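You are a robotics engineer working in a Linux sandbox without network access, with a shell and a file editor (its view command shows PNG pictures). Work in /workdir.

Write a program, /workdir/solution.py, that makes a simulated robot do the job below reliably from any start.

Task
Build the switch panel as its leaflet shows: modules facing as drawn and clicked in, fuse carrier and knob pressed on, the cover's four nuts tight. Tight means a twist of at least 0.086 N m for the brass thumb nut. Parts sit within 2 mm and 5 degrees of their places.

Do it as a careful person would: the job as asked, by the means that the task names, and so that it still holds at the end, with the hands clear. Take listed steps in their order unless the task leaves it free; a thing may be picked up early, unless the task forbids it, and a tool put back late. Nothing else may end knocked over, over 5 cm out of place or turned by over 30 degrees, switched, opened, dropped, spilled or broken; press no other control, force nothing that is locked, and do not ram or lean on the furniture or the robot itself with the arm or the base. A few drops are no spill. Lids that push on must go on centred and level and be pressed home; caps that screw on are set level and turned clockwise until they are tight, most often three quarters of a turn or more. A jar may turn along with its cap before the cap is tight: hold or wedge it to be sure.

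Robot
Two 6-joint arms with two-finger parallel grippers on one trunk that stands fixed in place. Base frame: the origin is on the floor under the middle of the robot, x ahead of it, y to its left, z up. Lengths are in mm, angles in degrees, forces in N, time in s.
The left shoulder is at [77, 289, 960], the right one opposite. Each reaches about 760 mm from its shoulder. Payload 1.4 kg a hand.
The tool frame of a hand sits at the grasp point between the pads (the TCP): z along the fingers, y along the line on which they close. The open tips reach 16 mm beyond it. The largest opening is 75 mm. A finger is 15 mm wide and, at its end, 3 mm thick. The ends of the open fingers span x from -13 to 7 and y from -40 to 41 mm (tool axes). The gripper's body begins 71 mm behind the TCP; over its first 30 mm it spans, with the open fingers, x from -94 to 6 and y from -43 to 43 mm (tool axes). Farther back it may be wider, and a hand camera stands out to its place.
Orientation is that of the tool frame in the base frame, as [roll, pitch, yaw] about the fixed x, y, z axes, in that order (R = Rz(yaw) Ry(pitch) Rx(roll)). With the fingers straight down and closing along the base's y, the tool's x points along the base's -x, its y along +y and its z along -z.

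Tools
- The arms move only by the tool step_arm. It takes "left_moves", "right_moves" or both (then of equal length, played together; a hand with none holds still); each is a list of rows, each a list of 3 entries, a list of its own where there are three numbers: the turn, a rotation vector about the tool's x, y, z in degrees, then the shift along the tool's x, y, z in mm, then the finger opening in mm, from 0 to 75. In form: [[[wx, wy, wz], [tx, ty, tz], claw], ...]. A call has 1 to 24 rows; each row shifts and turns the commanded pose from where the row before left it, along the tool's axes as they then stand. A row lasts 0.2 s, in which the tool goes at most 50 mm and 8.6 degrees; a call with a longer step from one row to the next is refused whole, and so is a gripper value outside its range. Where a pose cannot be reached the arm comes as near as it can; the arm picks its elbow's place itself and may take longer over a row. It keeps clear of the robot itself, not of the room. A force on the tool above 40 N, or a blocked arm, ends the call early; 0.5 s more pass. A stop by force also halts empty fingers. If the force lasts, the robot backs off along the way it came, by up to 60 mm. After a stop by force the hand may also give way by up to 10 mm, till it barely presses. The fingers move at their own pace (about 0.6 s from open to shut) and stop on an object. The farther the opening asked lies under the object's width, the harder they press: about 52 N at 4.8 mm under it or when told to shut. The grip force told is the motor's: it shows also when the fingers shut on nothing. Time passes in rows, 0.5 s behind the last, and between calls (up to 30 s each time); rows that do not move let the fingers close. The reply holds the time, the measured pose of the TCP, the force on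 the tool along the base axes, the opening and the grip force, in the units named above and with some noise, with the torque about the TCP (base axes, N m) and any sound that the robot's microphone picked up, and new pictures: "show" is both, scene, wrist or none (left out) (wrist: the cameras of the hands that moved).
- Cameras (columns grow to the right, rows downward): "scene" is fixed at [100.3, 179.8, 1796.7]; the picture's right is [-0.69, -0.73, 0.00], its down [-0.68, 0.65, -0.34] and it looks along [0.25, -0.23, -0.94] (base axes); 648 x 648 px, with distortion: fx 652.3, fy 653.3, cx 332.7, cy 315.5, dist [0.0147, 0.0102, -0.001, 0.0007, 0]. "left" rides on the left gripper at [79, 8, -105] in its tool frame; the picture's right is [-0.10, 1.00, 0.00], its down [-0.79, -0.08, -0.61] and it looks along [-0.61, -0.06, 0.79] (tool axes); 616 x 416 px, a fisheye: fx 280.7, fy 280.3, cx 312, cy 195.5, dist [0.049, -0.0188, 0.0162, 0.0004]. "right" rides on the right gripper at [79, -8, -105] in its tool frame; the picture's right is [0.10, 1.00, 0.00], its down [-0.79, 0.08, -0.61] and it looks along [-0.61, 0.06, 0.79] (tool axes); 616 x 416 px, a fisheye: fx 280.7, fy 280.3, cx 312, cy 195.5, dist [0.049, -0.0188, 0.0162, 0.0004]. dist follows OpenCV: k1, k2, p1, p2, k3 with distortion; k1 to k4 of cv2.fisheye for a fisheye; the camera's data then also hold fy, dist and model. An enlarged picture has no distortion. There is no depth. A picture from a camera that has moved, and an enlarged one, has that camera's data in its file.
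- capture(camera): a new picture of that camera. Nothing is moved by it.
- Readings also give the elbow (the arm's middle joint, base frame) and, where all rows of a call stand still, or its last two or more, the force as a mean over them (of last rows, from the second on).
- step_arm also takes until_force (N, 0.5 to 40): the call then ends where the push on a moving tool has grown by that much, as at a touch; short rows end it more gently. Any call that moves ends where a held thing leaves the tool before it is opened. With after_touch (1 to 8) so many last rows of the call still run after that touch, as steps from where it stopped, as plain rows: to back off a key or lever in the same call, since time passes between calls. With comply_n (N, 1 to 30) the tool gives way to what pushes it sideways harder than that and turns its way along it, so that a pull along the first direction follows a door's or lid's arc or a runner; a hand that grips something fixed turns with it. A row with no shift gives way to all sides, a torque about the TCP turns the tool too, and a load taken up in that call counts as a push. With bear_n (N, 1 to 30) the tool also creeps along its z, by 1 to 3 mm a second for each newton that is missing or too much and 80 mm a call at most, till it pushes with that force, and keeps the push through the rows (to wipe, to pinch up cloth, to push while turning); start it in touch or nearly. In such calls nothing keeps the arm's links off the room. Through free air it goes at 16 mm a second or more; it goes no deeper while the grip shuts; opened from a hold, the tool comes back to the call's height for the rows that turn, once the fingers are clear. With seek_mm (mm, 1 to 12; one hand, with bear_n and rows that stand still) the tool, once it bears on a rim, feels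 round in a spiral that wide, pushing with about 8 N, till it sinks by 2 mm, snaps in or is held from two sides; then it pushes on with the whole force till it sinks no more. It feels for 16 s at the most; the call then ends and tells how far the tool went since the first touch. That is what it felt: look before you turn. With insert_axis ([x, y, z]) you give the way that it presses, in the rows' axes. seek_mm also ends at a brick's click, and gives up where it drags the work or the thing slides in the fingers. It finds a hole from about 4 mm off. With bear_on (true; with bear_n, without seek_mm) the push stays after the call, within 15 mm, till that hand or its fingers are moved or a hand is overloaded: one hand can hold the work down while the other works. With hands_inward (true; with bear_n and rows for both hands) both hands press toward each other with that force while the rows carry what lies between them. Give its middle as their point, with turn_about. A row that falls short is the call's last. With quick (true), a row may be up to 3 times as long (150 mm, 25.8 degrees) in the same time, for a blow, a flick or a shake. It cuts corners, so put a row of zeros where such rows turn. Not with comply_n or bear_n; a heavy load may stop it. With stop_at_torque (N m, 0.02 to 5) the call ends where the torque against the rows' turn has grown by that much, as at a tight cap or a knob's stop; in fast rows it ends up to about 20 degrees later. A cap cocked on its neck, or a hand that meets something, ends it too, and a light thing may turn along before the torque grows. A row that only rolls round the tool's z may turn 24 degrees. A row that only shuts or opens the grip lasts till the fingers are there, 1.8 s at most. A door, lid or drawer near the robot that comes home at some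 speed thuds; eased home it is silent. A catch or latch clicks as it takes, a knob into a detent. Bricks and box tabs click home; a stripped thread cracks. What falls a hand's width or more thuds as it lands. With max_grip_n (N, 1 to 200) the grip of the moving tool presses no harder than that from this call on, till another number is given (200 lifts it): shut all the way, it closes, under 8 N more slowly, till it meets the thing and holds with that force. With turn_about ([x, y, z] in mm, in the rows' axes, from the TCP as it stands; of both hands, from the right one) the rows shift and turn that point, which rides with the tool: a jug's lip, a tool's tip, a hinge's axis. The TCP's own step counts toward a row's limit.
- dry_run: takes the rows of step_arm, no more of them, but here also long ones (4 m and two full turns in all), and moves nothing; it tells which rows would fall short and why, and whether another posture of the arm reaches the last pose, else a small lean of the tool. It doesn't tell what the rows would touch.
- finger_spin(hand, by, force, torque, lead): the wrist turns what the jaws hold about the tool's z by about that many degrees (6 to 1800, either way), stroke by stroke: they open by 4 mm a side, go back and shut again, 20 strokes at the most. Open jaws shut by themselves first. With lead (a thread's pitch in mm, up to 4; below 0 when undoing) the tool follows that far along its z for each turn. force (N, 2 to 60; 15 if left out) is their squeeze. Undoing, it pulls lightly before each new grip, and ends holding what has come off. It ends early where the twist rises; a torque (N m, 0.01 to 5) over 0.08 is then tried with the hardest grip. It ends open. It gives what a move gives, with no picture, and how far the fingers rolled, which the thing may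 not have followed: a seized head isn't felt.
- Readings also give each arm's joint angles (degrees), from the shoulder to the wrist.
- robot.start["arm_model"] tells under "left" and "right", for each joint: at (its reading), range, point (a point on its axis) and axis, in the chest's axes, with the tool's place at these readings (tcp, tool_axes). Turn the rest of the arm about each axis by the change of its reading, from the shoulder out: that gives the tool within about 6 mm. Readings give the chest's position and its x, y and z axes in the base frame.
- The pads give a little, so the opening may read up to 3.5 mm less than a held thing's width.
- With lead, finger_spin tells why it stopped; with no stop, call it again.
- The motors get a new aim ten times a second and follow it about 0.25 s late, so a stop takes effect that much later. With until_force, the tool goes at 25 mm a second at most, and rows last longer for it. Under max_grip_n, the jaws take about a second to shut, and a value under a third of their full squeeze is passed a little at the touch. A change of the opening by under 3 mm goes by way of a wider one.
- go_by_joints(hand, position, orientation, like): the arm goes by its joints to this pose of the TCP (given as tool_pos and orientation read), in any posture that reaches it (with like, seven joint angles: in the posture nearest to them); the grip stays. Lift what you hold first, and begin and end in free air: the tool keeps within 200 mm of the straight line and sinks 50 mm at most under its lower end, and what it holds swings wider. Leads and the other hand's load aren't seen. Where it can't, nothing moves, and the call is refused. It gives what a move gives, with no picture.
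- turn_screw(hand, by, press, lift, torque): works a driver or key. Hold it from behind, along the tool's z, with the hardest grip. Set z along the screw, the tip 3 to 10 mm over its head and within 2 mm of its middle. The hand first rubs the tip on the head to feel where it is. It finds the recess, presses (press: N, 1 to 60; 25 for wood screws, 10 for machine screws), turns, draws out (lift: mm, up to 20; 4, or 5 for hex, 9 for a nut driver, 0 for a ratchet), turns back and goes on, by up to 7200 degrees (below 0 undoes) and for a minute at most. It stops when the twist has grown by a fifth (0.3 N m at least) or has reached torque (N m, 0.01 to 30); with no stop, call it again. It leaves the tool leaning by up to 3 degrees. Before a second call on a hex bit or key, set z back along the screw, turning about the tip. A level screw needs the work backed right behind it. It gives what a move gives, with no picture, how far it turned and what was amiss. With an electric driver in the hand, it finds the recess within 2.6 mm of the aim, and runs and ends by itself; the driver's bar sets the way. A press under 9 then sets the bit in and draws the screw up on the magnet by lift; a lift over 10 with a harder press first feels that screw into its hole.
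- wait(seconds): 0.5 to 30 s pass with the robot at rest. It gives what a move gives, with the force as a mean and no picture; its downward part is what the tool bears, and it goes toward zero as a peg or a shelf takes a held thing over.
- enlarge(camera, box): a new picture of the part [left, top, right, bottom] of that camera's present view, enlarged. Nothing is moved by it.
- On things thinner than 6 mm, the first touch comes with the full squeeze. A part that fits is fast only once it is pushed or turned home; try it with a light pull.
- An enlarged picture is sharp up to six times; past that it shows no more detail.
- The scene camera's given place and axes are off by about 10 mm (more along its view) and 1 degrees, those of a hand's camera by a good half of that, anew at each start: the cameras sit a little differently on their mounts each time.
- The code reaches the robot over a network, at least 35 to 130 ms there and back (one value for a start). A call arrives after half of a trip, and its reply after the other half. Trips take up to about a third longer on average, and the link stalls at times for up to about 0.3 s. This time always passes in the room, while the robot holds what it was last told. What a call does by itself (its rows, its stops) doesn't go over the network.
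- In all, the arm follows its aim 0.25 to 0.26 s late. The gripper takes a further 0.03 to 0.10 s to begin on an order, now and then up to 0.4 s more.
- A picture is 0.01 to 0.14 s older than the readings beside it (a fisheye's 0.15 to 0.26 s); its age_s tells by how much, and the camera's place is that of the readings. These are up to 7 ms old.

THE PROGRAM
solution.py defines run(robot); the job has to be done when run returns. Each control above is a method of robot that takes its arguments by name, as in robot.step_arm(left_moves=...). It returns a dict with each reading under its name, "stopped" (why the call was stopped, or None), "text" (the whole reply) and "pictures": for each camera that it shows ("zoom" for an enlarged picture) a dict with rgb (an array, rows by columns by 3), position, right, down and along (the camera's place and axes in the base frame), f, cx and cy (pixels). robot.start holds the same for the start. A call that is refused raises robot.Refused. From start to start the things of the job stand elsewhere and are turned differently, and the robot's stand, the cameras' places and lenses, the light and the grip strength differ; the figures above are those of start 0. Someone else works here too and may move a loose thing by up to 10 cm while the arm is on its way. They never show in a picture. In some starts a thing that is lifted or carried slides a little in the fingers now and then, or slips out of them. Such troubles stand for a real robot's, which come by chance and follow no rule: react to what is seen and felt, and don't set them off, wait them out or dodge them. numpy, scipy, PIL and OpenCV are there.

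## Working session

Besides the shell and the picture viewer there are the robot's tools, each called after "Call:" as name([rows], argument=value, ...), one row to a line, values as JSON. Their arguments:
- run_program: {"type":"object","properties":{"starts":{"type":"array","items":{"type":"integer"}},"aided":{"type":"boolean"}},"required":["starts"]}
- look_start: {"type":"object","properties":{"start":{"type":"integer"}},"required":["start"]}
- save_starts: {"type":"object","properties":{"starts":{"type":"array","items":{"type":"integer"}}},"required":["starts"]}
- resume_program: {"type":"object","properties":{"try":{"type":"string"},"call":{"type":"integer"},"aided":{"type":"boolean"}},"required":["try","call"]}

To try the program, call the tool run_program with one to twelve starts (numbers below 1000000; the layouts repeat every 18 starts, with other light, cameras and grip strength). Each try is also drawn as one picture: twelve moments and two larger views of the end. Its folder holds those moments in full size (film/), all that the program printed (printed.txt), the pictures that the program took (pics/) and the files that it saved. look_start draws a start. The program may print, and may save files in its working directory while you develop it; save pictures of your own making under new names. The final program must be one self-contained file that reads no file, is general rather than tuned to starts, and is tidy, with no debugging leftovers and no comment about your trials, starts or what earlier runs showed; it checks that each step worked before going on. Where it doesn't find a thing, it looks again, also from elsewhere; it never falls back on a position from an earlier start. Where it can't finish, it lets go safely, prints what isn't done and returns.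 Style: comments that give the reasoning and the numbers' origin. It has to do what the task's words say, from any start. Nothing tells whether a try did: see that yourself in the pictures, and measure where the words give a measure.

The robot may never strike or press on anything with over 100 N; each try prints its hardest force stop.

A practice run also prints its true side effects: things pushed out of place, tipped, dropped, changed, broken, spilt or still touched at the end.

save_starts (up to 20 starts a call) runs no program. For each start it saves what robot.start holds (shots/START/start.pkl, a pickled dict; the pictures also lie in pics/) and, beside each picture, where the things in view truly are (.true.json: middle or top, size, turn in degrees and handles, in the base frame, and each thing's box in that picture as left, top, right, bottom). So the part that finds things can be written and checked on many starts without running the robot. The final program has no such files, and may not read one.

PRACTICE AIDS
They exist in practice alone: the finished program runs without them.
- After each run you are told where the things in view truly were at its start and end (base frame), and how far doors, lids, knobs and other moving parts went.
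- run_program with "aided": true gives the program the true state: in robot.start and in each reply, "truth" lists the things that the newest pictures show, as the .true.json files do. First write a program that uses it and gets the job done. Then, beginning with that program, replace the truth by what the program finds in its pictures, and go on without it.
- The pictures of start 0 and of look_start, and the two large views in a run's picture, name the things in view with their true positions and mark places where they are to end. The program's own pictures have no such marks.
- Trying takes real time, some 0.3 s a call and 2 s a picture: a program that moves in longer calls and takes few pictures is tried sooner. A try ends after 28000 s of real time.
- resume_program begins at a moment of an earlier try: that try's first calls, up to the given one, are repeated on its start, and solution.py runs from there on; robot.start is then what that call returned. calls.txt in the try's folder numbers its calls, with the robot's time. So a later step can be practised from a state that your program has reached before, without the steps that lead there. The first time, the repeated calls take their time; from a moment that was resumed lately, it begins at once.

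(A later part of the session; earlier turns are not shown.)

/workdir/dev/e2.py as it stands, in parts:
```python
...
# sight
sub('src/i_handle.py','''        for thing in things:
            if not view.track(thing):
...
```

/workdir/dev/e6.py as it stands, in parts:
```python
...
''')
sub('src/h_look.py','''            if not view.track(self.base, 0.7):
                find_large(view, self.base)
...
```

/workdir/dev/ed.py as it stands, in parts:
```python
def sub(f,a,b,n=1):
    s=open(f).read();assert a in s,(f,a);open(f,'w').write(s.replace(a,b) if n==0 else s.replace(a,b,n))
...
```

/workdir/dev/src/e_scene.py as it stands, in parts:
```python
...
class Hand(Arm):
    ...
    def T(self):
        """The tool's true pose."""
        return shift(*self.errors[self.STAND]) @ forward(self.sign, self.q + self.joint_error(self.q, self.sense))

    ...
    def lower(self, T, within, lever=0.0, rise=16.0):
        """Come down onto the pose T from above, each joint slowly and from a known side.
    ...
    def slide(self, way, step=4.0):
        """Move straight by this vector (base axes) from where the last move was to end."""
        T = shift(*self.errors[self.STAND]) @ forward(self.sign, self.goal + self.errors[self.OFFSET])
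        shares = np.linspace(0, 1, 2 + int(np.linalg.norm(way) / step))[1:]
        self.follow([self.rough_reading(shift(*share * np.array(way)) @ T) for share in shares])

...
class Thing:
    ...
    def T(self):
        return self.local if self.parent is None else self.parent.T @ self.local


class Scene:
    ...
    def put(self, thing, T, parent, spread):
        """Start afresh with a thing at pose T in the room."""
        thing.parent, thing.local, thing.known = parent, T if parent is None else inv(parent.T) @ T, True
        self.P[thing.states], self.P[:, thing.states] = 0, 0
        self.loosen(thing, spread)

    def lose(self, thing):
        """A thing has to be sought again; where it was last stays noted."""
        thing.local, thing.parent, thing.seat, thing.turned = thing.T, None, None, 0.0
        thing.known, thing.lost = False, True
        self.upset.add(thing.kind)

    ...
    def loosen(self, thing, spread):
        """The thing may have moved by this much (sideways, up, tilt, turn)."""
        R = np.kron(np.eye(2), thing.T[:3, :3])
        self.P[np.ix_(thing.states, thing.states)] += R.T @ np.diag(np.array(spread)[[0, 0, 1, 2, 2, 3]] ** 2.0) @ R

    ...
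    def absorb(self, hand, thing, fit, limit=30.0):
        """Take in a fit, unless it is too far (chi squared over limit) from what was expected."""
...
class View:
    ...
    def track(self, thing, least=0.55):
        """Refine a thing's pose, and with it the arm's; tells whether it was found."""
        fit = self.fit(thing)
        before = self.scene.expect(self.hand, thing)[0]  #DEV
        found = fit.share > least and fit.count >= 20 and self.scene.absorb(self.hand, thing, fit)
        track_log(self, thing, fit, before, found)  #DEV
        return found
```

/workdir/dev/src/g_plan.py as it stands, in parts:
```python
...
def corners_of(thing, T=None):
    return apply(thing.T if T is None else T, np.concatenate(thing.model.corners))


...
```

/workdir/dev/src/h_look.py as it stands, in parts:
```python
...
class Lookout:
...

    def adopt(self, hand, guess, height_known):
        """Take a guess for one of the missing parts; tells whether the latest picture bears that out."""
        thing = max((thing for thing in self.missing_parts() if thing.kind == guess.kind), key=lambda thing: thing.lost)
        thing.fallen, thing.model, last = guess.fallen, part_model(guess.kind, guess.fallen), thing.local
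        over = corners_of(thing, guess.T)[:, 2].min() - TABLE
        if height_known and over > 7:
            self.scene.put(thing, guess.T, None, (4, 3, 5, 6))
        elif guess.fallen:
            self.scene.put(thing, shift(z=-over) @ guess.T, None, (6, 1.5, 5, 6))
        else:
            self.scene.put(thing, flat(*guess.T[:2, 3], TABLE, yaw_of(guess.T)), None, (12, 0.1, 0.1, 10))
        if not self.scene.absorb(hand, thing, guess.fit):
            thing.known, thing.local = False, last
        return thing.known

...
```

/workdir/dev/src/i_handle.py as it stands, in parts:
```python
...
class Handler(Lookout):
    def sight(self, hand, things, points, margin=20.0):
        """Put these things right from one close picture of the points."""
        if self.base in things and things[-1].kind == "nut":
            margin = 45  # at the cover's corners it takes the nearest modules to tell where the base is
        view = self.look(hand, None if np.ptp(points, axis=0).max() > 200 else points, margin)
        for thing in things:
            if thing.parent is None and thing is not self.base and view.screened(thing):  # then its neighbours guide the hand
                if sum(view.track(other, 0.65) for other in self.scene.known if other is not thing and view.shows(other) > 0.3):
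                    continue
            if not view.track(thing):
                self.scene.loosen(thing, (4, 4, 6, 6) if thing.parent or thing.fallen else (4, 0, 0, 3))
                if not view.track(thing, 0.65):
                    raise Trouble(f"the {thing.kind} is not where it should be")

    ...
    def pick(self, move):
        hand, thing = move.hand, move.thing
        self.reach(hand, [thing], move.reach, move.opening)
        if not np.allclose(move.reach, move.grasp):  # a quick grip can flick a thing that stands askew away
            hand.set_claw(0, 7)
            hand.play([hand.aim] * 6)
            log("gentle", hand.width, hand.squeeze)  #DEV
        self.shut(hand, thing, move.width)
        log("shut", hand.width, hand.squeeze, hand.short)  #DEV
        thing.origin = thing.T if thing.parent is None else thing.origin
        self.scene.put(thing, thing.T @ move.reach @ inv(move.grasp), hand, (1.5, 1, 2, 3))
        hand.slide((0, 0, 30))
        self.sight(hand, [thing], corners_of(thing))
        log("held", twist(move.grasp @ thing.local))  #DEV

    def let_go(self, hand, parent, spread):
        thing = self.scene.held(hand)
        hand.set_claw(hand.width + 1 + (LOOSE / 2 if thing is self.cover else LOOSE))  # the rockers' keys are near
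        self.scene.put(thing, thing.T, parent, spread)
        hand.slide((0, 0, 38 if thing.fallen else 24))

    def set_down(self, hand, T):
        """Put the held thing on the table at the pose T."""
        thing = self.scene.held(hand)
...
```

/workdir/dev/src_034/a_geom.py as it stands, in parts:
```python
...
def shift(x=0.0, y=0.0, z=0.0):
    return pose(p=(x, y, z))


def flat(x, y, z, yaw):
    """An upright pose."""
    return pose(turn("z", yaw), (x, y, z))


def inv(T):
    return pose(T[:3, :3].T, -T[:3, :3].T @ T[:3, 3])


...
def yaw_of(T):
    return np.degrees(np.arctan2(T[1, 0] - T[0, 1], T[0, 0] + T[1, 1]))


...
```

```bash
cd /workdir/dev; cat src/f_find.py src/g_plan.py
```

```text
# ----------------------------------------------------------------------------------------------
# Finding things whose place is not known
# ----------------------------------------------------------------------------------------------

def ramp(value, low, high):
    return np.clip((value - low) / (high - low), 0, 1)


def colours(rgb, grey):
    """How much each pixel looks like each kind of surface (0 to 1).

    Against the gripper's grey, log(red / blue) is about -0.37 on the table, under -0.9 on the fuse
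    carrier, 0 on white, grey and black, and over 0.5 on brown, red, yellow and brass.
    """
    red, green, blue = np.moveaxis(np.log((rgb + 4.0) / grey), -1, 0)
    warm, reddish = red - blue, red - green
    table = ramp(warm, -0.12, -0.24) * ramp(warm, -0.85, -0.65) * ramp(blue - green, 0.0, 0.06)
    yellow = ramp(green - blue, 0.2, 0.4) * ramp(reddish - 0.6 * warm, 0.0, -0.1) * ramp(warm, 0.2, 0.4)
    brown = ramp(reddish, 0.12, 0.25) * (1 - yellow)
    return {"table": table, "solid": 1 - table, "neutral": ramp(np.abs(warm), 0.25, 0.13), "blue": ramp(warm, -0.65, -0.85),
            "yellow": yellow, "brown": brown, "not brown": 1 - brown, "warm": ramp(warm, 0.2, 0.4)}


class Plan:
    """A view redrawn as from straight above, true for things at height z."""

    LOW, HIGH = np.array([130.0, -650]), np.array([870.0, 650])  # all that the arms can reach

    def __init__(self, view, z, step, without=()):
        self.step = step
        x, y = np.meshgrid(*(np.arange(a, b, step) for a, b in zip(self.LOW, self.HIGH)), indexing="ij")
        X = apply(inv(view.camera), np.stack([x, y, np.full_like(x, z)], -1))
        uv = view.picture.project(X)
        covered = cv2.dilate(taken(view, without), np.ones((7, 7)))
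        covered = cv2.remap(covered, uv.astype(np.float32), None, cv2.INTER_NEAREST)
        self.known = ((X[..., 2] > 50) & view.picture.inside(uv) & (covered == 0)).astype(np.float32)
        self.maps = {name: (value * self.known).astype(np.float32)
                     for name, value in colours(view.picture.sample(uv), view.hand.grey).items()}

    def place(self, index):
        return self.LOW + self.step * np.asarray(index)

    def mean(self, name, kernel, doubt=0.15):
        """A map's mean under a kernel, over the pixels in view; a share doubt counts as unlike."""
        kernel = kernel / kernel.sum()
        seen, total = (cv2.filter2D(self.known * m, -1, kernel, borderType=cv2.BORDER_CONSTANT) for m in (1, self.maps[name]))
        return np.maximum(total, 0) / (doubt + (1 - doubt) * np.maximum(seen, 0))


def taken(view, things):
    """A mask of where the hand and these things show in the picture."""
    return silhouette(view, [(view.body.corners, view.hand.T)] + [(thing.model.corners, thing.T) for thing in things])


def silhouette(view, placed):
    """A mask of where these pairs of solids (their corners) and pose show in the picture."""
    mask = np.zeros(view.picture.rgb.shape[:2], np.uint8)
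    for solids, T in placed:
        for corners in solids:
            X = apply(inv(view.camera) @ T, corners)
            if len(X) <= 8:  # the fisheye bends long edges
                X = (X[:, None, None] + np.linspace(0, 0.5, 4)[:, None] * (X - X[:, None])[:, :, None]).reshape(-1, 3)
            uv = view.picture.project(X[X[:, 2] > 5])
            if len(uv) > 2:
                cv2.fillConvexPoly(mask, cv2.convexHull(np.clip(uv, -4000, 4000).astype(np.int32)), 1)
    return mask


# The large things as seen from above: the height of their top and its colours, outermost first.
DRAWINGS = {
    "base": (DECK, [("neutral", rectangle(270, 165))] + [("warm", rectangle(178, 38, 0, y)) for y in (-ROW, ROW)]),
    "filled base": (DECK, [("neutral", rectangle(270, 165))] + [("solid", rectangle(178, 38, 0, y)) for y in (-ROW, ROW)]),
    "cover": (COVER_REST + COVER_THICKNESS, [("solid", rectangle(277, 173)), ("brown", rectangle(277, 173))]
              + [("table", rectangle(181, 47, 0, y)) for y in (-ROW, ROW)]),
    "fallen cover": (DECK / 2, [("brown", rectangle(277, 173))] + [("not brown", rectangle(181, 47, 0, y)) for y in (-ROW, ROW)]),
    "panel": (DECK + COVER_THICKNESS, [("brown", rectangle(277, 173))] + [("neutral", rectangle(181, 47, 0, y)) for y in (-ROW, ROW)]),
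}


def locate_large(view, kind):
    """The score and the likeliest pose (to half a turn) of the top of the base or the cover, by its colours."""
    height, drawing = DRAWINGS[kind]
    plan, best = Plan(view, TABLE + height, 5.0), (0.0, None)
    names = list(dict.fromkeys(name for name, _ in drawing))
    for yaw in range(0, 180, 4):
        canvas = np.zeros((71, 71), np.uint8)
        for name, outline in drawing:
            corners = (outline @ turn("z", yaw)[:2, :2].T / plan.step + 35)[:, ::-1]
            cv2.fillConvexPoly(canvas, np.round(corners * 16).astype(np.int32), names.index(name) + 1, shift=4)
        score = np.prod([plan.mean(name, (canvas == k + 1).astype(np.float32), 0.3)
                         for k, name in enumerate(names) if (canvas == k + 1).any()], axis=0)
        if score.max() > best[0]:
            index = np.unravel_index(score.argmax(), score.shape)
            best = score.max(), flat(*plan.place(index), TABLE + height, yaw)
    return best


def find_large(view, thing):
    """Find the base or the cover by its colours, then by its edges; tells whether that worked."""
    score, top = locate_large(view, "fallen cover" if thing.lost else thing.looks)
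    if score < 0.2:
        return False
    rough = flat(*top[:2, 3], TABLE + COVER_REST * (thing.kind == "cover"), yaw_of(top))
    if thing.known:  # it is the arm that is in doubt
        fit = view.fit(thing, rough @ flat(0, 0, 0, 180 * round((yaw_of(thing.T) - yaw_of(rough)) / 180)))
        return fit.share > 0.7 and view.scene.absorb(view.hand, thing, fit)
    # The slots tell which way round the base lies. The cover may have fallen flat, or aslant on something.
    starts, spread = [rough @ flat(0, 0, 0, flip) for flip in range(0, SYMMETRY[thing.kind], 180)], (30, 0.2, 0.1, 6)
    if thing.lost:
        ray, spread = top[:3, 3] - view.camera[:3, 3], (30, 15, 6, 6)
        starts = [shift(*ray / ray[2] * higher) @ top for higher in (-24, -10, 8, 28)]
        starts += [top @ pose(turn(axis, way * tilt)) for axis, tilt in (("x", 16), ("y", 11)) for way in (-1, 1)]
    fits, last = [], thing.local
    for start in starts:
        view.scene.put(thing, start, None, spread)
        fits.append((view.fit(thing, start), start))
    fits.sort(key=lambda entry: -entry[0].share)
    fit, thing.local = fits[0]
    log("large", thing.kind, round(score, 2), [(round(f.share, 2), f.count) for f, _ in fits])  #DEV
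    least = max([0.7] + [other.share + 0.04 for other, _ in fits[1:] if not thing.lost])
    if not (fit.share > least and fit.count > 120 and view.scene.absorb(view.hand, thing, fit)):
        thing.known, thing.local = False, last
    return thing.known


def blobs(view, room):
    """The middles of the patches on the table that are of a part's size and no known thing."""
    plan = Plan(view, TABLE + 15, 2.0, view.scene.known)
    # A part that shows against a wall would merge with it, so only what shows against the table counts.
    eye, cells = view.camera[:3, 3], plan.place(np.moveaxis(np.indices(plan.known.shape), 0, -1))
    behind = eye[:2] + (cells - eye[:2]) * (eye[2] - TABLE) / (eye[2] - TABLE - 15)
    plan.known *= room.on_table(*np.moveaxis(behind - room.corner, -1, 0), 6)
    solid = cv2.morphologyEx((plan.maps["solid"] * plan.known > 0.5).astype(np.uint8), cv2.MORPH_CLOSE, np.ones((3, 3)))
    depth = cv2.GaussianBlur(cv2.distanceTransform(solid, cv2.DIST_L2, 5), (0, 0), 1.0) * plan.step
    ring = np.zeros((41, 41), np.float32)
    cv2.circle(ring, (20, 20), 18, 1, 4)
    peaks = (depth == cv2.dilate(depth, np.ones((13, 13)))) & (depth > 5) & (depth < 34) & (plan.mean("table", ring, 0.05) > 0.25)
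    found = []
    for index in sorted(np.argwhere(peaks), key=lambda index: -depth[tuple(index)]):
        point = np.r_[plan.place(index), TABLE + 15]
        if room.holds(point) and all(np.linalg.norm(point - other) > 22 for other in found):
            found.append(point)
    return found


@dataclasses.dataclass
class Guess:
    """What a patch in a picture may be: a part of some kind at the pose T in the room."""
    score: float
    kind: str
    fit: Fit
    T: np.ndarray

    @property
    def fallen(self):
        return tilt_of(self.T) > 12

    def rivals(self, other):
        """Whether the difference matters. How a part lies matters little, for it is looked at anew once righted."""
        if self.kind != other.kind or self.fallen != other.fallen:
            return self.kind != other.kind or tilt_of(inv(self.T) @ other.T) > 30
        return not self.fallen and abs(wrap(yaw_of(self.T) - yaw_of(other.T), SYMMETRY[self.kind] or 1)) > 30


def attitudes(kind, upset):
    """The ways in which a part may rest: upright and, after an upset, leaning, on a side or on its top."""
    spins = (0, 90) if SYMMETRY[kind] and WIDTH.get(kind) != WIDE else (0,)
    others = [turn("y", tilt) @ turn("z", spin) for tilt in (45, 85, 150) for spin in spins] + [turn("y", 180)]
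    return [np.eye(3)] + others * upset


class Inspection:
    """A close picture of a point 15 mm over the table or some top, with guesses at the part that lies there."""

    def __init__(self, view, point, kinds):
        self.point, self.picture, self.camera, self.screens = point, view.picture, view.camera, view.screens(near=point)
        self.maps, self.light = colours(self.picture.smooth, view.hand.grey), self.picture.smooth.mean(2)
        self.maps["dark"] = ramp(self.light / view.hand.grey.mean(), 2.4, 1.6) * (1 - self.maps["warm"])
        self.clear = 1 - taken(view, view.scene.known)
        # The table's own colour at this place; dark or blue parts are told from it by brightness and hue.
        table = self.maps["table"]
        self.usual = np.median(self.picture.smooth[table >= min(0.9, table.max())], axis=0) + 4
        ratio = (self.picture.smooth + 4) / self.usual
        self.bare = table * ramp(ratio.mean(2), 0.5, 0.75) * ramp(ratio[..., 2] / ratio[..., 0], 1.3, 1.15)
        guesses = [guess for kind in kinds for R in attitudes(kind, kind in view.scene.upset) for guess in self.try_out(kind, R)]
        self.guesses = sorted(guesses, key=lambda guess: -guess.score)

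    def try_out(self, kind, R):
        """The best places and turns for a kind of part that rests with the axes R."""
        stands, ray = tilt_of(R) == 0, self.point - self.camera[:3, 3]
        model = part_model(kind, not stands)
        rest = shift(z=self.point[2] - 15 - TABLE) @ resting(model, R)
        x, y, _ = self.point + ray * (apply(rest, UP * model.height / 2)[2] - self.point[2]) / ray[2]
        # The outline is sought first; the marks then tell which of its equal turns is right.
        period = 90 if WIDTH.get(kind) == WIDE else min(180, SYMMETRY[kind])
        sectors = np.arange(0, 360, 10).reshape(4, -1) if tilt_of(R) % 180 else [range(0, max(period, 1), 10)]
        starts = [T for yaws in sectors for _, T in scan(model, [inv(self.camera) @ flat(x, y, 0, yaw) @ rest for yaw in yaws],
                                                         self.picture, self.camera[:2, :3], 22, self.screens, 1)]
        if not stands:
            return [self.rate(kind, model, T, (6, 6, 6, 12, 12, 12)) for T in starts]
        return [self.rate(kind, model, T @ flat(0, 0, 0, yaw), (6, 6, 6, 2, 2, 8))
                for T in starts for yaw in range(0, SYMMETRY[kind] or 1, period or 1)]

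    def check(self, guess):
        """Hold a guess from another picture against this one."""
        model, T = part_model(guess.kind, guess.fallen), inv(self.camera) @ guess.T
        for _, T in scan(model, [T], self.picture, np.linalg.svd(T[None, :3, 3])[2][1:], 14, self.screens, 1):
            break
        return self.rate(guess.kind, model, T, (5, 5, 5, 6, 6, 6))

    def rate(self, kind, model, T, spread):
        """Fit a part from the pose T on, and judge it by its edges and colours."""
        fit = fit_edges(model, T, self.picture, spread, self.screens, (3.5, 2, 1.2, 0.8, 0.6))
        T = self.camera @ fit.T
        inner = silhouette(self, [(model.corners, T)])
        # The marks of a fallen part are seen edge on, if at all. A part leans only where something props it.
        score = fit.share * fit.details ** (0.5 if tilt_of(T) < 12 else 0.2) * (0.85 if 15 < tilt_of(T) < 65 else 1)

        def share(values, mask=inner):
            return (values * mask).sum() / (mask.sum() + 1)

        if kind in HUES:
            score *= ramp(share(self.maps[HUES[kind]]), 0.04, 0.2)
        else:  # a flange on a dark body, and no brass or brown in either
            flange, body, marks = (silhouette(self, [(solids, T)]) > 0 for solids in (model.corners[:1], model.corners[1:2], model.corners[2:]))
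            flange, body = (flange & ~marks, body & ~flange) if inv(fit.T)[2, 3] > BODY else (flange & ~body, body)
            score *= ramp(share(self.maps["warm"], flange | body), 0.35, 0.1)
            if kind not in GREY and min(flange.sum(), body.sum()) > 0.12 * inner.sum():
                score *= ramp(np.percentile(self.light[flange], 30) / (np.percentile(self.light[body], 70) + 1), 1.0, 1.7)
        if self.point[2] == TABLE + 15:  # it covers the table, which shows round it; a white module that stands looks white
            rim = int(2.5 * self.picture.f[0] / np.linalg.norm(fit.T[:3, 3])) | 1
            outer = (cv2.dilate(inner, np.ones((3 * rim, 3 * rim))) - cv2.dilate(inner, np.ones((rim, rim)))) * self.clear
            score *= share((1 - self.bare) * self.clear) * ramp(share(self.maps["table"], outer), 0.2, 0.6)
            white = share(self.light > 1.5 * self.usual.mean())
            if tilt_of(T) < 30 and kind in WIDTH and kind != "fuse base":
                score *= ramp(white, 0.35, 0.15) if kind == "usb" else ramp(white, 0.05, 0.2)
        return Guess(score, kind, fit, T)


def agreed(inspections):
    """The guesses that hold in all these pictures, each put where its lines of sight meet; the best first."""
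    guesses, eyes = [], np.array([one.camera[:3, 3] for one in inspections])
    for source, guess in [(source, guess) for source in inspections for guess in source.guesses[:5]]:
        checks = [guess if one is source else one.check(guess) for one in inspections]
        scores, middle = np.array([check.score for check in checks]) + 1e-6, UP * part_model(guess.kind).height / 2
        spots = np.array([apply(check.T, middle) for check in checks])
        # A picture tells a place some seven times better across its line of sight than along it.
        weights = np.array([np.eye(3) - 0.98 * np.outer(ray, ray) for ray in unit(spots - eyes)])
        place = np.linalg.solve(weights.sum(0), np.einsum("kij,kj->i", weights, spots))
        miss = np.sqrt(np.einsum("ki,kij,kj->k", spots - place, weights, spots - place)).max()
        turned = Rotation.from_matrix([check.T[:3, :3] for check in checks])
        R = turned.mean(scores)
        apart = np.degrees((R.inv() * turned).magnitude()).max()
        score = np.exp(np.log(scores).mean()) * ramp(miss, 7, 3) * ramp(apart, 18, 6)
        guesses.append(Guess(score, guess.kind, checks[-1].fit, pose(R.as_matrix(), place - R.apply(middle))))
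    return sorted(guesses, key=lambda guess: -guess.score)
# ----------------------------------------------------------------------------------------------
# Planning: where a hand may go
# ----------------------------------------------------------------------------------------------

def box(low, high, T=np.eye(4)):
    """A box as the pose of its middle and its half sizes."""
    low, high = np.array(low, float), np.array(high, float)
    return T @ shift(*(low + high) / 2), (high - low) / 2


def boxes_of(thing, T=None):
    return [box(corners.min(0), corners.max(0), thing.T if T is None else T) for corners in thing.model.corners]


def corners_of(thing, T=None):
    return apply(thing.T if T is None else T, np.concatenate(thing.model.corners))


class Room:
    """The furniture, measured from the table's front left corner, which is read off the pictures."""

    DEPTH = 445.0  # a wall stands behind the table and another at its left end
    PLINTH = (290.0, -680.0, -225.0)  # front, right and left end of the block that the leaflet leans on

    def __init__(self):
        self.table = self.seen = 0.0  # where any view has shown the table, and anything at all
        self.bare = 0.0  # where the latest view has shown the table
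        self.corner = np.array([200.0, 420.0])  # until it is seen: as near as can be
        self.right_end = -530.0  # the parts are sought up to here; other people's things stand beyond

    def learn(self, view):
        plan = Plan(view, TABLE, 5.0, view.scene.known)
        self.table, self.seen = np.maximum(self.table, plan.maps["table"]), np.maximum(self.seen, plan.known)
        self.bare = np.where(plan.known > 0, plan.maps["table"], self.bare)
        x, y = np.meshgrid(np.arange(-40, self.DEPTH + 40, plan.step), np.arange(-1000, 40, plan.step), indexing="ij")
        drawing = np.where(self.on_table(x, y), 1, -1).astype(np.float32)
        score = cv2.filter2D(2 * self.table - self.seen, -1, drawing, anchor=(200, 8), borderType=cv2.BORDER_CONSTANT)
        self.corner = plan.place(np.unravel_index(score.argmax(), score.shape))

    def bare_round(self, points):
        """How far from each point the table is bare."""
        distance = 5.0 * cv2.distanceTransform(cv2.medianBlur((self.bare > 0.6).astype(np.uint8), 3), cv2.DIST_L2, 5)
        return distance[tuple(np.round((points[..., :2] - Plan.LOW) / 5).astype(int).T)]

    def on_table(self, x, y, margin=0.0):
        front, right, left = self.PLINTH
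        return ((x >= margin) & (x < self.DEPTH - margin) & (y < -margin)
                & ~((x >= front - margin) & (y >= right - margin) & (y < left + margin)))

    def holds(self, point, margin=0.0):
        return self.on_table(*(point[:2] - self.corner), margin) and point[1] > self.right_end

    def boxes(self):
        far, corner, (front, right, left) = 2000, shift(*self.corner, TABLE), self.PLINTH
        board = corner @ pose(turn("y", 17), (front + 3, 0, 40))
        return [box((-far, -far, -far), (far, far, 0), corner),
                box((self.DEPTH - 3, -far, 0), (far, far, far), corner),
                box((self.DEPTH - 52, -far, 215), (far, far, far), corner),  # the window's frame
                box((-far, 5, 0), (far, far, far), corner),
                box((front, right + 2, 0), (far, left, 40), corner),
                box((0, right + 6, 0), (12, left, 330), board),  # the leaflet
                box((0, right + 60, 0), (far, left, 330), board)]  # and what props it


@functools.cache
def hand_balls(opening):
    """Balls (x, y, z, radius) in the tool's axes that outline the hand; the larger include a margin."""
    heights, backs, thicknesses = np.array(FINGER_SLICES)[::-1].T
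    balls = [(x, side * (opening / 2 + y * np.interp(z, heights, thicknesses)), z, 0.5 + (FINGER_TIP - z) / 25)
             for z in (FINGER_TIP, 10, 3, -5, -15, -28, -43, -58)
             for x in np.linspace(np.interp(z, heights, backs), FINGER_FRONT, 3) for y in (0, 1) for side in (-1, 1)]
    balls += [(x, y, z, 5) for x in np.linspace(-94, 6, 5) for y in (-43, -15, 15, 43) for z in (-71, -101)]  # the body
    return np.array(balls + [(85, -8, -113, 18), (85, 8, -113, 18), (45, 0, -118, 14), (-44, 0, -125, 50)])  # camera, its stalk, motor


class Planner:
    def __init__(self, scene, room):
        self.scene, self.room = scene, room
        self.mishaps = []  # tool poses at which an arm was held back

    def obstacles(self, hand, but=None, parked=True):
        things = [thing for thing in self.scene.known if thing is not but and thing.parent is not hand]
        boxes = self.room.boxes() + [one for thing in things for one in boxes_of(thing)]
        # Other people's things stand beyond the last of the parts on the right.
        boxes.append(box((0, -2000, 0), (2000, min([-500] + [thing.T[1, 3] for thing in things]) - 60, TABLE + 110)))
        # The robot keeps some 20 mm from the plate that its arms stand on, and from their feet.
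        boxes += [box((-200, -520, 790), (182, 520, 888))] + [box((-50, y - 70, 800), (140, y + 70, 1030)) for y in (-300, 300)]
        for other in self.scene.hands:
            if other is not hand:
                balls = self.balls(other, backward(other.sign, parking(other)) if parked else other.q, 75)
                boxes.append(box((balls[:, :3] - balls[:, 3:]).min(0), (balls[:, :3] + balls[:, 3:]).max(0)))
        return boxes

    def balls(self, hand, q, opening, load=None):
        """The balls of hand and wrist, and the corners of a load (tool axes), at these readings."""
        _, pitch, _, tool = hand.rough_links(q)
        on_tool = hand_balls(round(opening))
        if load is not None:
            on_tool = np.r_[on_tool, np.c_[load, np.ones(len(load))]]
        sets = []
        # The motor of the wrist's swing stands out ahead of the hand.
        for T, balls in ((tool, on_tool), (pitch, np.array([(0, 0, 0, 52), (-15, 0, -WRIST, 48), (48, 0, -WRIST, 40)]))):
            middles = balls[:, :3] @ np.swapaxes(T[..., :3, :3], -1, -2) + T[..., None, :3, 3]
            sets.append(np.concatenate([middles, np.broadcast_to(balls[:, 3:], middles.shape[:-1] + (1,))], -1))
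        return np.concatenate(sets, -2)

    def gaps(self, hand, q, opening, boxes, load=None):
        """The least distance between the hand and the boxes (up to 40 mm) for each row of readings."""
        balls = self.balls(hand, q, opening, load)
        rows, gaps = balls.reshape(-1, 4), np.full(balls[..., 0].size, 40.0)
        bottoms = rows[:, 2] - rows[:, 3]
        for T, half in boxes:
            near = np.flatnonzero(bottoms < T[2, 3] + np.abs(T[2, :3]) @ half + 40)
            x, y, z = np.abs(T[:3, :3].T @ (rows[near, :3] - T[:3, 3]).T) - half[:, None]
            gaps[near] = np.minimum(gaps[near], np.maximum(np.maximum(x, y), z) - rows[near, 3])
        return gaps.reshape(balls.shape[:-1]).min(-1)

    def costs(self, hand, stages, opening, boxes):
        """How awkward each row of tool poses is, over all its stages; infinite where it can't be done."""
        q = hand.rough_reading(np.array(stages))
        # Near full stretch a millimetre takes degrees of the elbow, so that keeps a larger reserve.
        left = np.minimum(spare(q) - 4, np.nan_to_num(q[..., 2] - 28, nan=-1)).min(0)
        cost = np.full(left.shape, np.inf)
        if (left > 0).any():
            gap = self.gaps(hand, q[:, left > 0], opening, boxes).min(0)
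            # As a last resort the margins in the balls and boxes are used up.
            tight = 1.5 * ramp(gap, 8, 0) ** 2 + np.where(gap > 0, 0, np.where(gap > -4, 8 - 2 * gap, np.inf))
            cost[left > 0] = tight + 2 * ramp(left[left > 0], 22, 0) ** 2
        for T in self.mishaps:
            apart = np.asarray(stages[0]) - T
            cost += 6 * np.exp(-(apart[..., :3, :3] ** 2).sum((-1, -2)) / 0.1 - (apart[..., :3, 3] ** 2).sum(-1) / 100 ** 2)
        return cost

    def route(self, hand, goal, opening):
        """Joint readings that lead to goal clear of everything, drawn up and back as far as need be."""
        held = self.scene.held(hand)
        load = None if held is None else np.r_[corners_of(held, held.local), apply(held.local, thinned(held.model.edges["point"], 90))]
        boxes, ends = self.obstacles(hand, parked=False), np.array([hand.q, goal])
        at_ends = self.gaps(hand, ends, opening, boxes, load)

        tools, home = hand.rough_links(ends)[-1], backward(hand.sign, parking(hand))
        # A load is kept low and well inside the table's edge, so that it comes to no harm if it falls.
        edge = -np.inf if held is None else min(self.room.corner[0] + 90, tools[:, 0, 3].min() - 5)

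        def slack(stops):
            path = np.r_[ends[:1], stops, ends[1:]]
            if spare(stops).min() < 0:
                return -np.inf
            q = np.concatenate([np.linspace(a, b, 2 + int(np.abs(a - b).max() / 3)) for a, b in zip(path, path[1:])])
            # Fast moves stray by some 15 mm; less is asked only near an end that has less itself.
            asked = np.minimum(18, (at_ends - 2 + np.abs(q[:, None] - ends).max(2)).min(1))
            outside = 6 * ramp(edge - hand.rough_links(q)[-1][:, 0, 3].min(), 0, 60)
            return -np.linalg.norm(np.minimum(self.gaps(hand, q, opening, boxes, load) - asked, 0), 4) - outside

        inward, best = unit([60, -300 * hand.sign, 0] - tools[:, :3, 3] * [1, 1, 0]), (-np.inf, np.array([home]))
        higher = tools[:, 2, 3] - tools[:, 2, 3].min()
        ways = [(np.maximum(rise - higher, 0), 0) for rise in (0, 20, 40, 60, 85)]
        ways += [((rise, rise), back) for rise, back in ((25, 0), (25, 30), (60, 15), (60, 70), (110, 40), (110, 120))]
        for share, (rises, back) in itertools.product((0, 1 / 3, 1), ways):
            first, last = (hand.rough_reading(shift(*back * way + UP * rise) @ T) for way, rise, T in zip(inward, rises, tools))
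            stops = np.array([first, (1 - share) * (first + last) / 2 + share * home, last])
            best = max(best, (slack(stops), stops), key=lambda entry: entry[0])
            if best[0] == 0:
                return np.r_[stops, ends[1:]]
        # A large load in a tight place: the best of those ways is bent at random till it is free.
        chance = np.random.default_rng(0)
        for _ in range(500):
            stops = best[1] + chance.normal(0, 5, best[1].shape) * (chance.random(best[1].shape) < 0.3)
            best = max(best, (slack(stops), stops), key=lambda entry: entry[0])
            if best[0] > -2:
                break
        if best[0] < -15:
            raise Trouble(f"the {hand.side} arm finds no free way")
        return np.r_[best[1], ends[1:]]

    def viewpoint(self, hand, point, turned=0.0, unlike=()):
        """A tool pose from which the camera looks down at a point, which shows above the fingers.

        It is turned that far from the way to the shoulder, and apart from the camera poses in unlike.
        """
        azimuth = np.degrees(np.arctan2(point[1] + 300 * hand.sign, point[0] - 60))
        poses, liking = [], []
        for slant, swing, farther in itertools.product(range(5, 65, 10), range(-90, 91, 15), (0, -50, 50, 110)):
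            R = turn("z", azimuth + swing) @ turn("y", 15 - slant) @ DOWN
            back = turn("z", azimuth + swing) @ turn("y", -slant) @ UP
            poses.append(pose(R, point + (270 + farther) * back - R @ hand.mount[:3, 3]))
            alike = sum(ramp(np.degrees(np.linalg.norm(back - unit(T[:3, 3] - point))), 38, 10) for T in unlike)
            liking.append(((slant - 15) / 25) ** 2 + ((swing - turned) / 45) ** 2 + abs(farther) / 60 + 8 * alike)
        grown = [(T, half + 20) for T, half in self.obstacles(hand)]
        cost = self.costs(hand, [poses], 75, grown) + liking
        return poses[cost.argmin()] if np.isfinite(cost.min()) else None


def parking(hand):
    return pose(DOWN, (250, -300 * hand.sign, 965))
```

```bash
cd /workdir/dev; cat src/g_take.py; cat sm
```

```text
# ----------------------------------------------------------------------------------------------
# Planning: how to take a thing so that it can be put where it belongs
# ----------------------------------------------------------------------------------------------

# For each kind: the height down to which the fingers reach, and its size there in x and y.
GRIPS = {**{kind: (BODY + 3.5, width, LENGTH) for kind, width in WIDTH.items()},
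         "carrier": (13.0, 16.0, 32.0), "knob": (5.0, 23.8, 23.8), "nut": (4.0, 19.0, 19.0), "cover": (0.8, 0.0, COVER_BAR)}
LEANS = np.arange(-30, 56, 5)  # beyond these the gripper's body or the camera would come down to the table
LOOSE = 7.0  # the fingers open this much to let go


def tip_pose(R, x, y, z):
    """The tool's pose with the fingertips' lowest corner at height z and their middle over (x, y)."""
    lowest = min((R @ [edge, 0, FINGER_TIP])[2] for edge in (FINGER_SLICES[0][1], FINGER_FRONT))
    return pose(R, np.r_[([x, y, 0] - R @ [0.3, 0, 13.0])[:2], z - lowest])


def standoff(T):
    """Where the tool waits before it comes down to the pose T."""
    return shift(z=25) @ T @ shift(z=-45)


@functools.cache
def grasps(kind):
    """Tool poses in a thing's axes (heading by lean); for each heading the thing's size between the
    pads and across them."""
    low, *sizes = GRIPS[kind]
    # The camera has to see the ends of the cover's windows; a nut needs room to roll along the pads.
    inset = {"cover": 25, "nut": 2}.get(kind, 0)
    headings = np.arange(0, 360, 180 if kind == "cover" else 90 if SYMMETRY[kind] else 15)
    poses = [[flat(0, 0, 0, heading) @ tip_pose(turn("y", -lean) @ DOWN, -inset, 0, low) for lean in LEANS]
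             for heading in headings]
    return (np.array(poses), *np.array([sizes[::-1] if heading % 180 == 0 else sizes for heading in headings]).T)


def opening_for(width, slant=0):
    """Wide enough to pass a thing by 8 mm on either side, with the fingers that many degrees off square."""
    return (width + 22 * np.sin(np.radians(slant))) / np.cos(np.radians(slant)) + 16


def oddness(variant):
    return np.abs(variant) @ [1 / 6, 1 / 8, 1 / 8, 1 / 4]


# Next to a wall or at the end of the reach the fingers may come askew, canted sideways (degrees), short
# of the thing's middle, or with the thing nearer to one of them (mm). The plainest come first.
VARIANTS = sorted(itertools.product((0, -8, 8, -15, 15), (0, -10, 10, -18, 18), (0, 8, 15), (0, -7, 7)), key=oddness)


def varied(kind, skew, cant, inset, aside):
    """A variant of all grasps: the tool's poses with the fingers open and shut, and their opening."""
    poses, widths, lengths = grasps(kind)
    frames = turns(2, np.arange(len(poses)) * 360 / len(poses))[:, None] @ shift(-inset, 0, GRIPS[kind][0])
    shut = frames @ shift(-inset) @ np.linalg.inv(frames) @ poses
    reach = frames @ pose(turn("z", skew) @ turn("x", cant)) @ np.linalg.inv(frames) @ shut @ shift(y=aside)
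    reach[..., 2, 3] -= 0.35 * widths[:, None] * np.sin(np.radians(abs(cant)))  # the higher finger has to get a hold
    on_face = inset + widths / 2 * np.tan(np.radians(abs(skew))) + 4.5 <= lengths / 2
    openings = np.minimum(75, opening_for(widths, np.hypot(skew, cant)) + 2 * abs(aside))
    return reach, shut, openings * (on_face | (skew == inset == 0))


def holds(kind):
    """The lines along which a fallen part may be gripped (the y axes of these poses), and its size along each."""
    height, widths = part_model(kind).height, grasps(kind)[1]
    sideways = turns(2, np.arange(len(widths)) * 360 / len(widths)) @ shift(z=min(height, FLANGE) - 7)
    endways = shift(z=height / 2) @ turns(0, np.array([-90, 90]))
    return np.r_[sideways, endways], np.r_[widths, height, height]


ROLLS = np.arange(0, 360, 5)
ROLLED = turns(1, -ROLLS) @ pose(DOWN) @ shift(z=-13)  # the tool at all angles round such a line


def relay(thing):
    """The cost of one move more: at first as much as a lean of 35 degrees, and dearer each time."""
    return 2.5 * (1 + thing.moves ** 2)


@dataclasses.dataclass
class Move:
    """A hand takes a thing and brings it to the target pose.

    The tool's pose in the thing's axes is reach while the fingers are open, and grasp once they have
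    shut and so pushed the thing straight.
    """
    cost: float
    hand: Hand
    thing: Thing
    reach: np.ndarray
    opening: float
    grasp: np.ndarray
    width: float
    target: np.ndarray


class Mover(Planner):
    def grasp_costs(self, hand, thing, poses, openings):
        """The cost of coming down onto each of these tool poses; each row has its own opening (0: none)."""
        boxes, cost = self.obstacles(hand, thing), np.full(poses.shape[:2], np.inf)
        for opening in set(openings) - {0}:
            low = poses[openings == opening]
            cost[openings == opening] = self.costs(hand, [low, shift(z=30) @ low, standoff(low)], opening, boxes)
        return cost

    def pick_costs(self, hand, thing):
        """The cost of each grasp where the thing stands, and the variant that it takes."""
        costs = []
        for variant in VARIANTS if thing.kind in (*WIDTH, "carrier") else VARIANTS[:1]:
            if costs and oddness(variant) > np.min(costs):
                break
            reach, _, openings = varied(thing.kind, *variant)
            costs.append(self.grasp_costs(hand, thing, thing.T @ reach, openings) + oddness(variant) + (LEANS / 50) ** 2)
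        return np.min(costs, 0), np.array(VARIANTS)[np.argmin(costs, 0)]

    def seat_costs(self, hand, thing, T, depth):
        """The cost of each grasp at the seat; the flatter the camera looks, the worse it judges."""
        poses, widths, _ = grasps(thing.kind)
        cost = self.grasp_costs(hand, thing, shift(z=depth) @ T @ poses, widths + LOOSE)
        if thing.kind == "nut":
            cost += self.strokes(hand, thing, T)[0]
        return cost + np.where(LEANS > 40, np.inf, (LEANS / (15 if thing.kind == "cover" else 24)) ** 2)

    def strokes(self, hand, nut, T):
        """For each grasp on a nut at pose T: the cost and the angle of the best clockwise stroke from it."""
        poses, widths, _ = grasps(nut.kind)
        single, step = self.costs(hand, [T @ poses], opening_for(widths[0]), self.obstacles(hand, nut)), 360 // len(poses)
        angles = np.arange(0, 151, step)
        worst = np.maximum.accumulate([np.roll(single, angle // step, 0) for angle in angles])
        cost = worst[2:] + 300 / angles[2:, None, None]
        return cost.min(0), angles[2:][cost.argmin(0)]

    def at_seat(self, thing):
        """The best hand and grasp for a thing that is in its seat, and for a nut the stroke's angle."""
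        T, hands = self.scene.base.T @ thing.seat, self.scene.hands
        costs = np.array([self.seat_costs(hand, thing, T, 0 if thing.kind == "nut" else 16) for hand in hands])
        if not np.isfinite(costs.min()):
            raise Trouble(f"no hand can reach the {thing.kind} on the base")
        side, *index = np.unravel_index(costs.argmin(), costs.shape)
        stroke = self.strokes(hands[side], thing, T)[1][tuple(index)] if thing.kind == "nut" else None
        return hands[side], grasps(thing.kind)[0][tuple(index)], stroke

    def best_move(self, hand, thing, picks, put, T, turns=None):
        """The cheapest grasp for picking up and for putting down at T, or at T after one of the turns."""
        (pick, variants), step = picks, 360 // len(put)
        options = [(turned, pick + np.roll(put, -turned // step, 0)) for turned in turns or range(0, 360, SYMMETRY[thing.kind] or step)]
        turned, cost = min(options, key=lambda option: option[1].min())
        index = np.unravel_index(cost.argmin(), cost.shape)
        reach, grasp, openings = varied(thing.kind, *variants[index])
        return Move(cost.min(), hand, thing, reach[index], openings[index[0]], grasp[index],
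                    grasps(thing.kind)[1][index[0]], T @ flat(0, 0, 0, turned))

    def free_spots(self, thing, count=12):
        """Places on the table, spread apart, with room for a part and the fingers."""
        grid = np.stack(np.meshgrid(np.arange(200, 620, 15), np.arange(-470, 420, 15), [TABLE]), -1).reshape(-1, 3)
        room = np.minimum(70, self.room.bare_round(grid) + 15) * self.room.on_table(*(grid[:, :2] - self.room.corner).T, 40)
        for other in self.scene.known:
            for T, half in boxes_of(other) * (other is not thing):
                room = np.minimum(room, np.linalg.norm(np.maximum(np.abs(apply(inv(T), grid)) - half, 0)[:, :2], axis=1))
        reach = [np.linalg.norm(grid[:, :2] - [60, -300 * hand.sign], axis=1) for hand in self.scene.hands]
        liking, spots = room - 0.1 * np.max(reach, 0) - 0.5 * np.maximum(np.min(reach, 0) - 470, 0), []
        liking -= 0.5 * np.maximum(self.room.corner[0] + 100 - grid[:, 0], 0)  # parts may roll off the edge
        liking[room < 45] = -np.inf
        while len(spots) < count and np.isfinite(liking.max()):
            spots.append(grid[liking.argmax()])
            liking[np.linalg.norm(grid - spots[-1], axis=1) < 55] = -np.inf
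        return spots

    def plan(self, things, T, depth):
        """The next move that brings one of these like things to the pose T, and whether it ends there.

        If no grasp suits both ends, the thing is first set down on the table, turned or nearer to the
        other hand, so that one does.
        """
        hands, kind = self.scene.hands, things[0].kind
        seats = {hand: self.seat_costs(hand, things[0], T, depth) for hand in hands}
        picks = {(hand, thing): self.pick_costs(hand, thing) for hand in hands for thing in things}
        best = min((self.best_move(hand, thing, pick, seats[hand], T) for (hand, thing), pick in picks.items()),
                   key=lambda move: move.cost)
        cost, direct = best.cost, best
        if kind == "cover" or cost < relay(best.thing) + 1:
            return best, True
        thing = min(things, key=lambda thing: min(picks[hand, thing][0].min() for hand in hands))
        poses, widths, _ = grasps(kind)
        for spot, yaw in itertools.product(self.free_spots(thing), (0, 30, 60) if SYMMETRY[kind] else (0,)):
            there = flat(*spot, yaw)
            costs = {hand: self.grasp_costs(hand, thing, there @ poses, opening_for(widths)) + (LEANS / 50) ** 2 for hand in hands}
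            for turned in range(0, 360, 360 // len(widths)):
                onward = min(self.best_move(hand, thing, (np.roll(costs[hand], -turned * len(widths) // 360, 0), 0 * picks[hand, thing][1]),
                                            seats[hand], T).cost for hand in hands)
                for hand in hands:
                    move = self.best_move(hand, thing, picks[hand, thing], costs[hand], there, [turned])
                    # With no way on from there, a place with more room may still be a step forward.
                    total = move.cost + relay(thing) + min(onward, 30 + np.linalg.norm(spot - T[:3, 3]) / 50)
                    if total < cost:
                        cost, best = total, move
        if not np.isfinite(cost):
            raise Trouble(f"no hand can take the {kind}")
        return best, best is direct

    def plan_righting(self, thing):
        """The next move for a fallen part: it is rolled a quarter turn about the line of closing, so that it
        stands; or else it is laid on a side, where and how that can best be done next."""
        (frames, widths), hands, quarter = holds(thing.kind), self.scene.hands, len(ROLLS) // 4
        places = np.array([[flat(*spot, yaw) for yaw in range(0, 360, 15)] for spot in self.free_spots(thing)])

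        @functools.cache
        def ease(hand, height):
            """The cost of a grip that high over the table, by spot, heading and lean."""
            cost, steep = np.full(places.shape[:2] + ROLLS.shape, np.inf), np.abs(wrap(ROLLS)) <= 60
            tools = (places[:, :, None] @ shift(z=height) @ ROLLED[steep]).reshape(-1, steep.sum(), 4, 4)
            costs = self.grasp_costs(hand, thing, tools, np.full(len(tools), opening_for(widths.max())))
            cost[..., steep] = costs.reshape(*places.shape[:2], -1)
            return cost

        # What it costs to stand up a part that lies at each spot with its top toward each heading.
        onward = np.full(places.shape[:2], relay(thing) + 30)
        for hand, way in itertools.product(hands, (1, -1)):
            lying, standing = ease(hand, round(min(GRIPS[thing.kind][1:]) / 2)), ease(hand, round(frames[0, 2, 3])).min((0, 1))
            cost = relay(thing) + (np.roll(lying, way * quarter, -1) + standing).min(-1)
            onward = np.minimum(onward, np.roll(cost, (way < 0) * places.shape[1] // 2, 1))
        moves = []
        for hand in hands:
            picks = self.grasp_costs(hand, thing, thing.T @ frames[:, None] @ ROLLED, opening_for(widths))
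            for (frame, width, pick), quarters in itertools.product(zip(frames, widths, picks), range(4)):
                lies = turns(1, 90 * quarters) @ inv(frame)
                (x, y, z), height = lies[:3, 2], -corners_of(thing, lies)[:, 2].min()
                if z < -0.5 or not np.isfinite(pick.min()):
                    continue
                then = np.roll(onward, -round(np.degrees(np.arctan2(y, x)) / 15), 1) * (z < 0.5)
                slope = (thing.T @ frame)[2, 1]
                cost = pick + (slope / 0.25) ** 2 + np.roll(ease(hand, round(height)), quarters * quarter, -1) + then[..., None]
                spot, heading, roll = np.unravel_index(cost.argmin(), cost.shape)
                grasp = frame @ ROLLED[roll]
                moves.append(Move(cost.min(), hand, thing, grasp, opening_for(width), grasp, width, places[spot, heading] @ shift(z=height) @ lies))
        if not any(np.isfinite(move.cost) for move in moves):
            raise Trouble(f"no hand can take the fallen {thing.kind}")
        return min(moves, key=lambda move: move.cost)
#!/bin/bash
# sm RUN_START : summary
f=$(ls -d /workdir/runs/$(printf %03d $((10#${1%_*})))_start${1#*_}* | head -1)/log.txt
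grep -E "${2:-SURVEY|STEP|TROUBLE|CRASH|END}" $f | sed -E 's/^\[ *([0-9]+) c([0-9]+) p([0-9]+)\]/\1 c\2 p\3/; s/<run_path>.//; s/  +/ /g; s/\[ /[/g' | cut -c1-${3:-170}
```

```bash
cd /workdir/dev; cp -r src src_036; python3 - <<'E'
from ed import *
f='src/i_handle.py'
sub(f,'''        self.sight(hand, [thing], corners_of(thing))
        thing.moves += 1
        hand.lower(shift(z=12) @ T @ inv(thing.local), 3)
        hand.slide((0, 0, -15))  # the arm is so soft that 3 mm too far make only 2 N
        self.let_go(hand, None, (0, 0, 0, 0))
        if thing.fallen:  # its marks have not been seen yet, and it may have rocked or rolled on
            self.scene.lose(thing)
        else:
            self.scene.put(thing, flat(*T[:3, 3], yaw_of(T)), None, (4, 0.1, 0.1, 4))
            self.sight(hand, [thing], corners_of(thing))
''','''        with contextlib.suppress(Trouble):  # however it sits in the fingers, it is better off on the table
            self.sight(hand, [thing], corners_of(thing))
        thing.moves += 1
        hand.lower(shift(z=12) @ T @ inv(thing.local), 3)
        with contextlib.suppress(Trouble):
            hand.slide((0, 0, -15))  # the arm is so soft that 3 mm too far make only 2 N
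        self.let_go(hand, None, (0, 0, 0, 0))
        if not thing.fallen:
            self.scene.put(thing, flat(*T[:3, 3], yaw_of(T)), None, (4, 0.1, 0.1, 4))
            with contextlib.suppress(Trouble):
                return self.sight(hand, [thing], corners_of(thing))
        self.scene.lose(thing)  # it may have rocked or rolled on, and a fallen one's marks have not been seen yet
''')
sub(f,'''            if not view.track(thing):
                self.scene.loosen(thing, (4, 4, 6, 6)''','''            if thing.fallen:  # its edges tell its pose less well, so it must not have much say about the arm's
                self.scene.loosen(thing, (1.5, 1.5, 3, 3))
            if not view.track(thing):
                self.scene.loosen(thing, (4, 4, 6, 6)''')
f='src/h_look.py'
sub(f,'''        if not self.scene.absorb(hand, thing, guess.fit):
            thing.known, thing.local = False, last''','''        if not self.scene.absorb(hand, thing, guess.fit) and not confirmed:
            thing.known, thing.local = False, last''')
sub(f,'def adopt(self, hand, guess, height_known):\n        """Take a guess for one of the missing parts; tells whether the latest picture bears that out."""','def adopt(self, hand, guess, confirmed):\n        """Take a guess for one of the missing parts, if a second picture has confirmed it or the latest bears it out."""')
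sub(f,'if height_known and over > 7','if confirmed and over > 7')
E
python3 build.py full; cd ..; df -h . | tail -1; du -sh runs
```

```text
full 2462 lines
/dev/vda        252G   14G   68G  17% /
12G	runs
```

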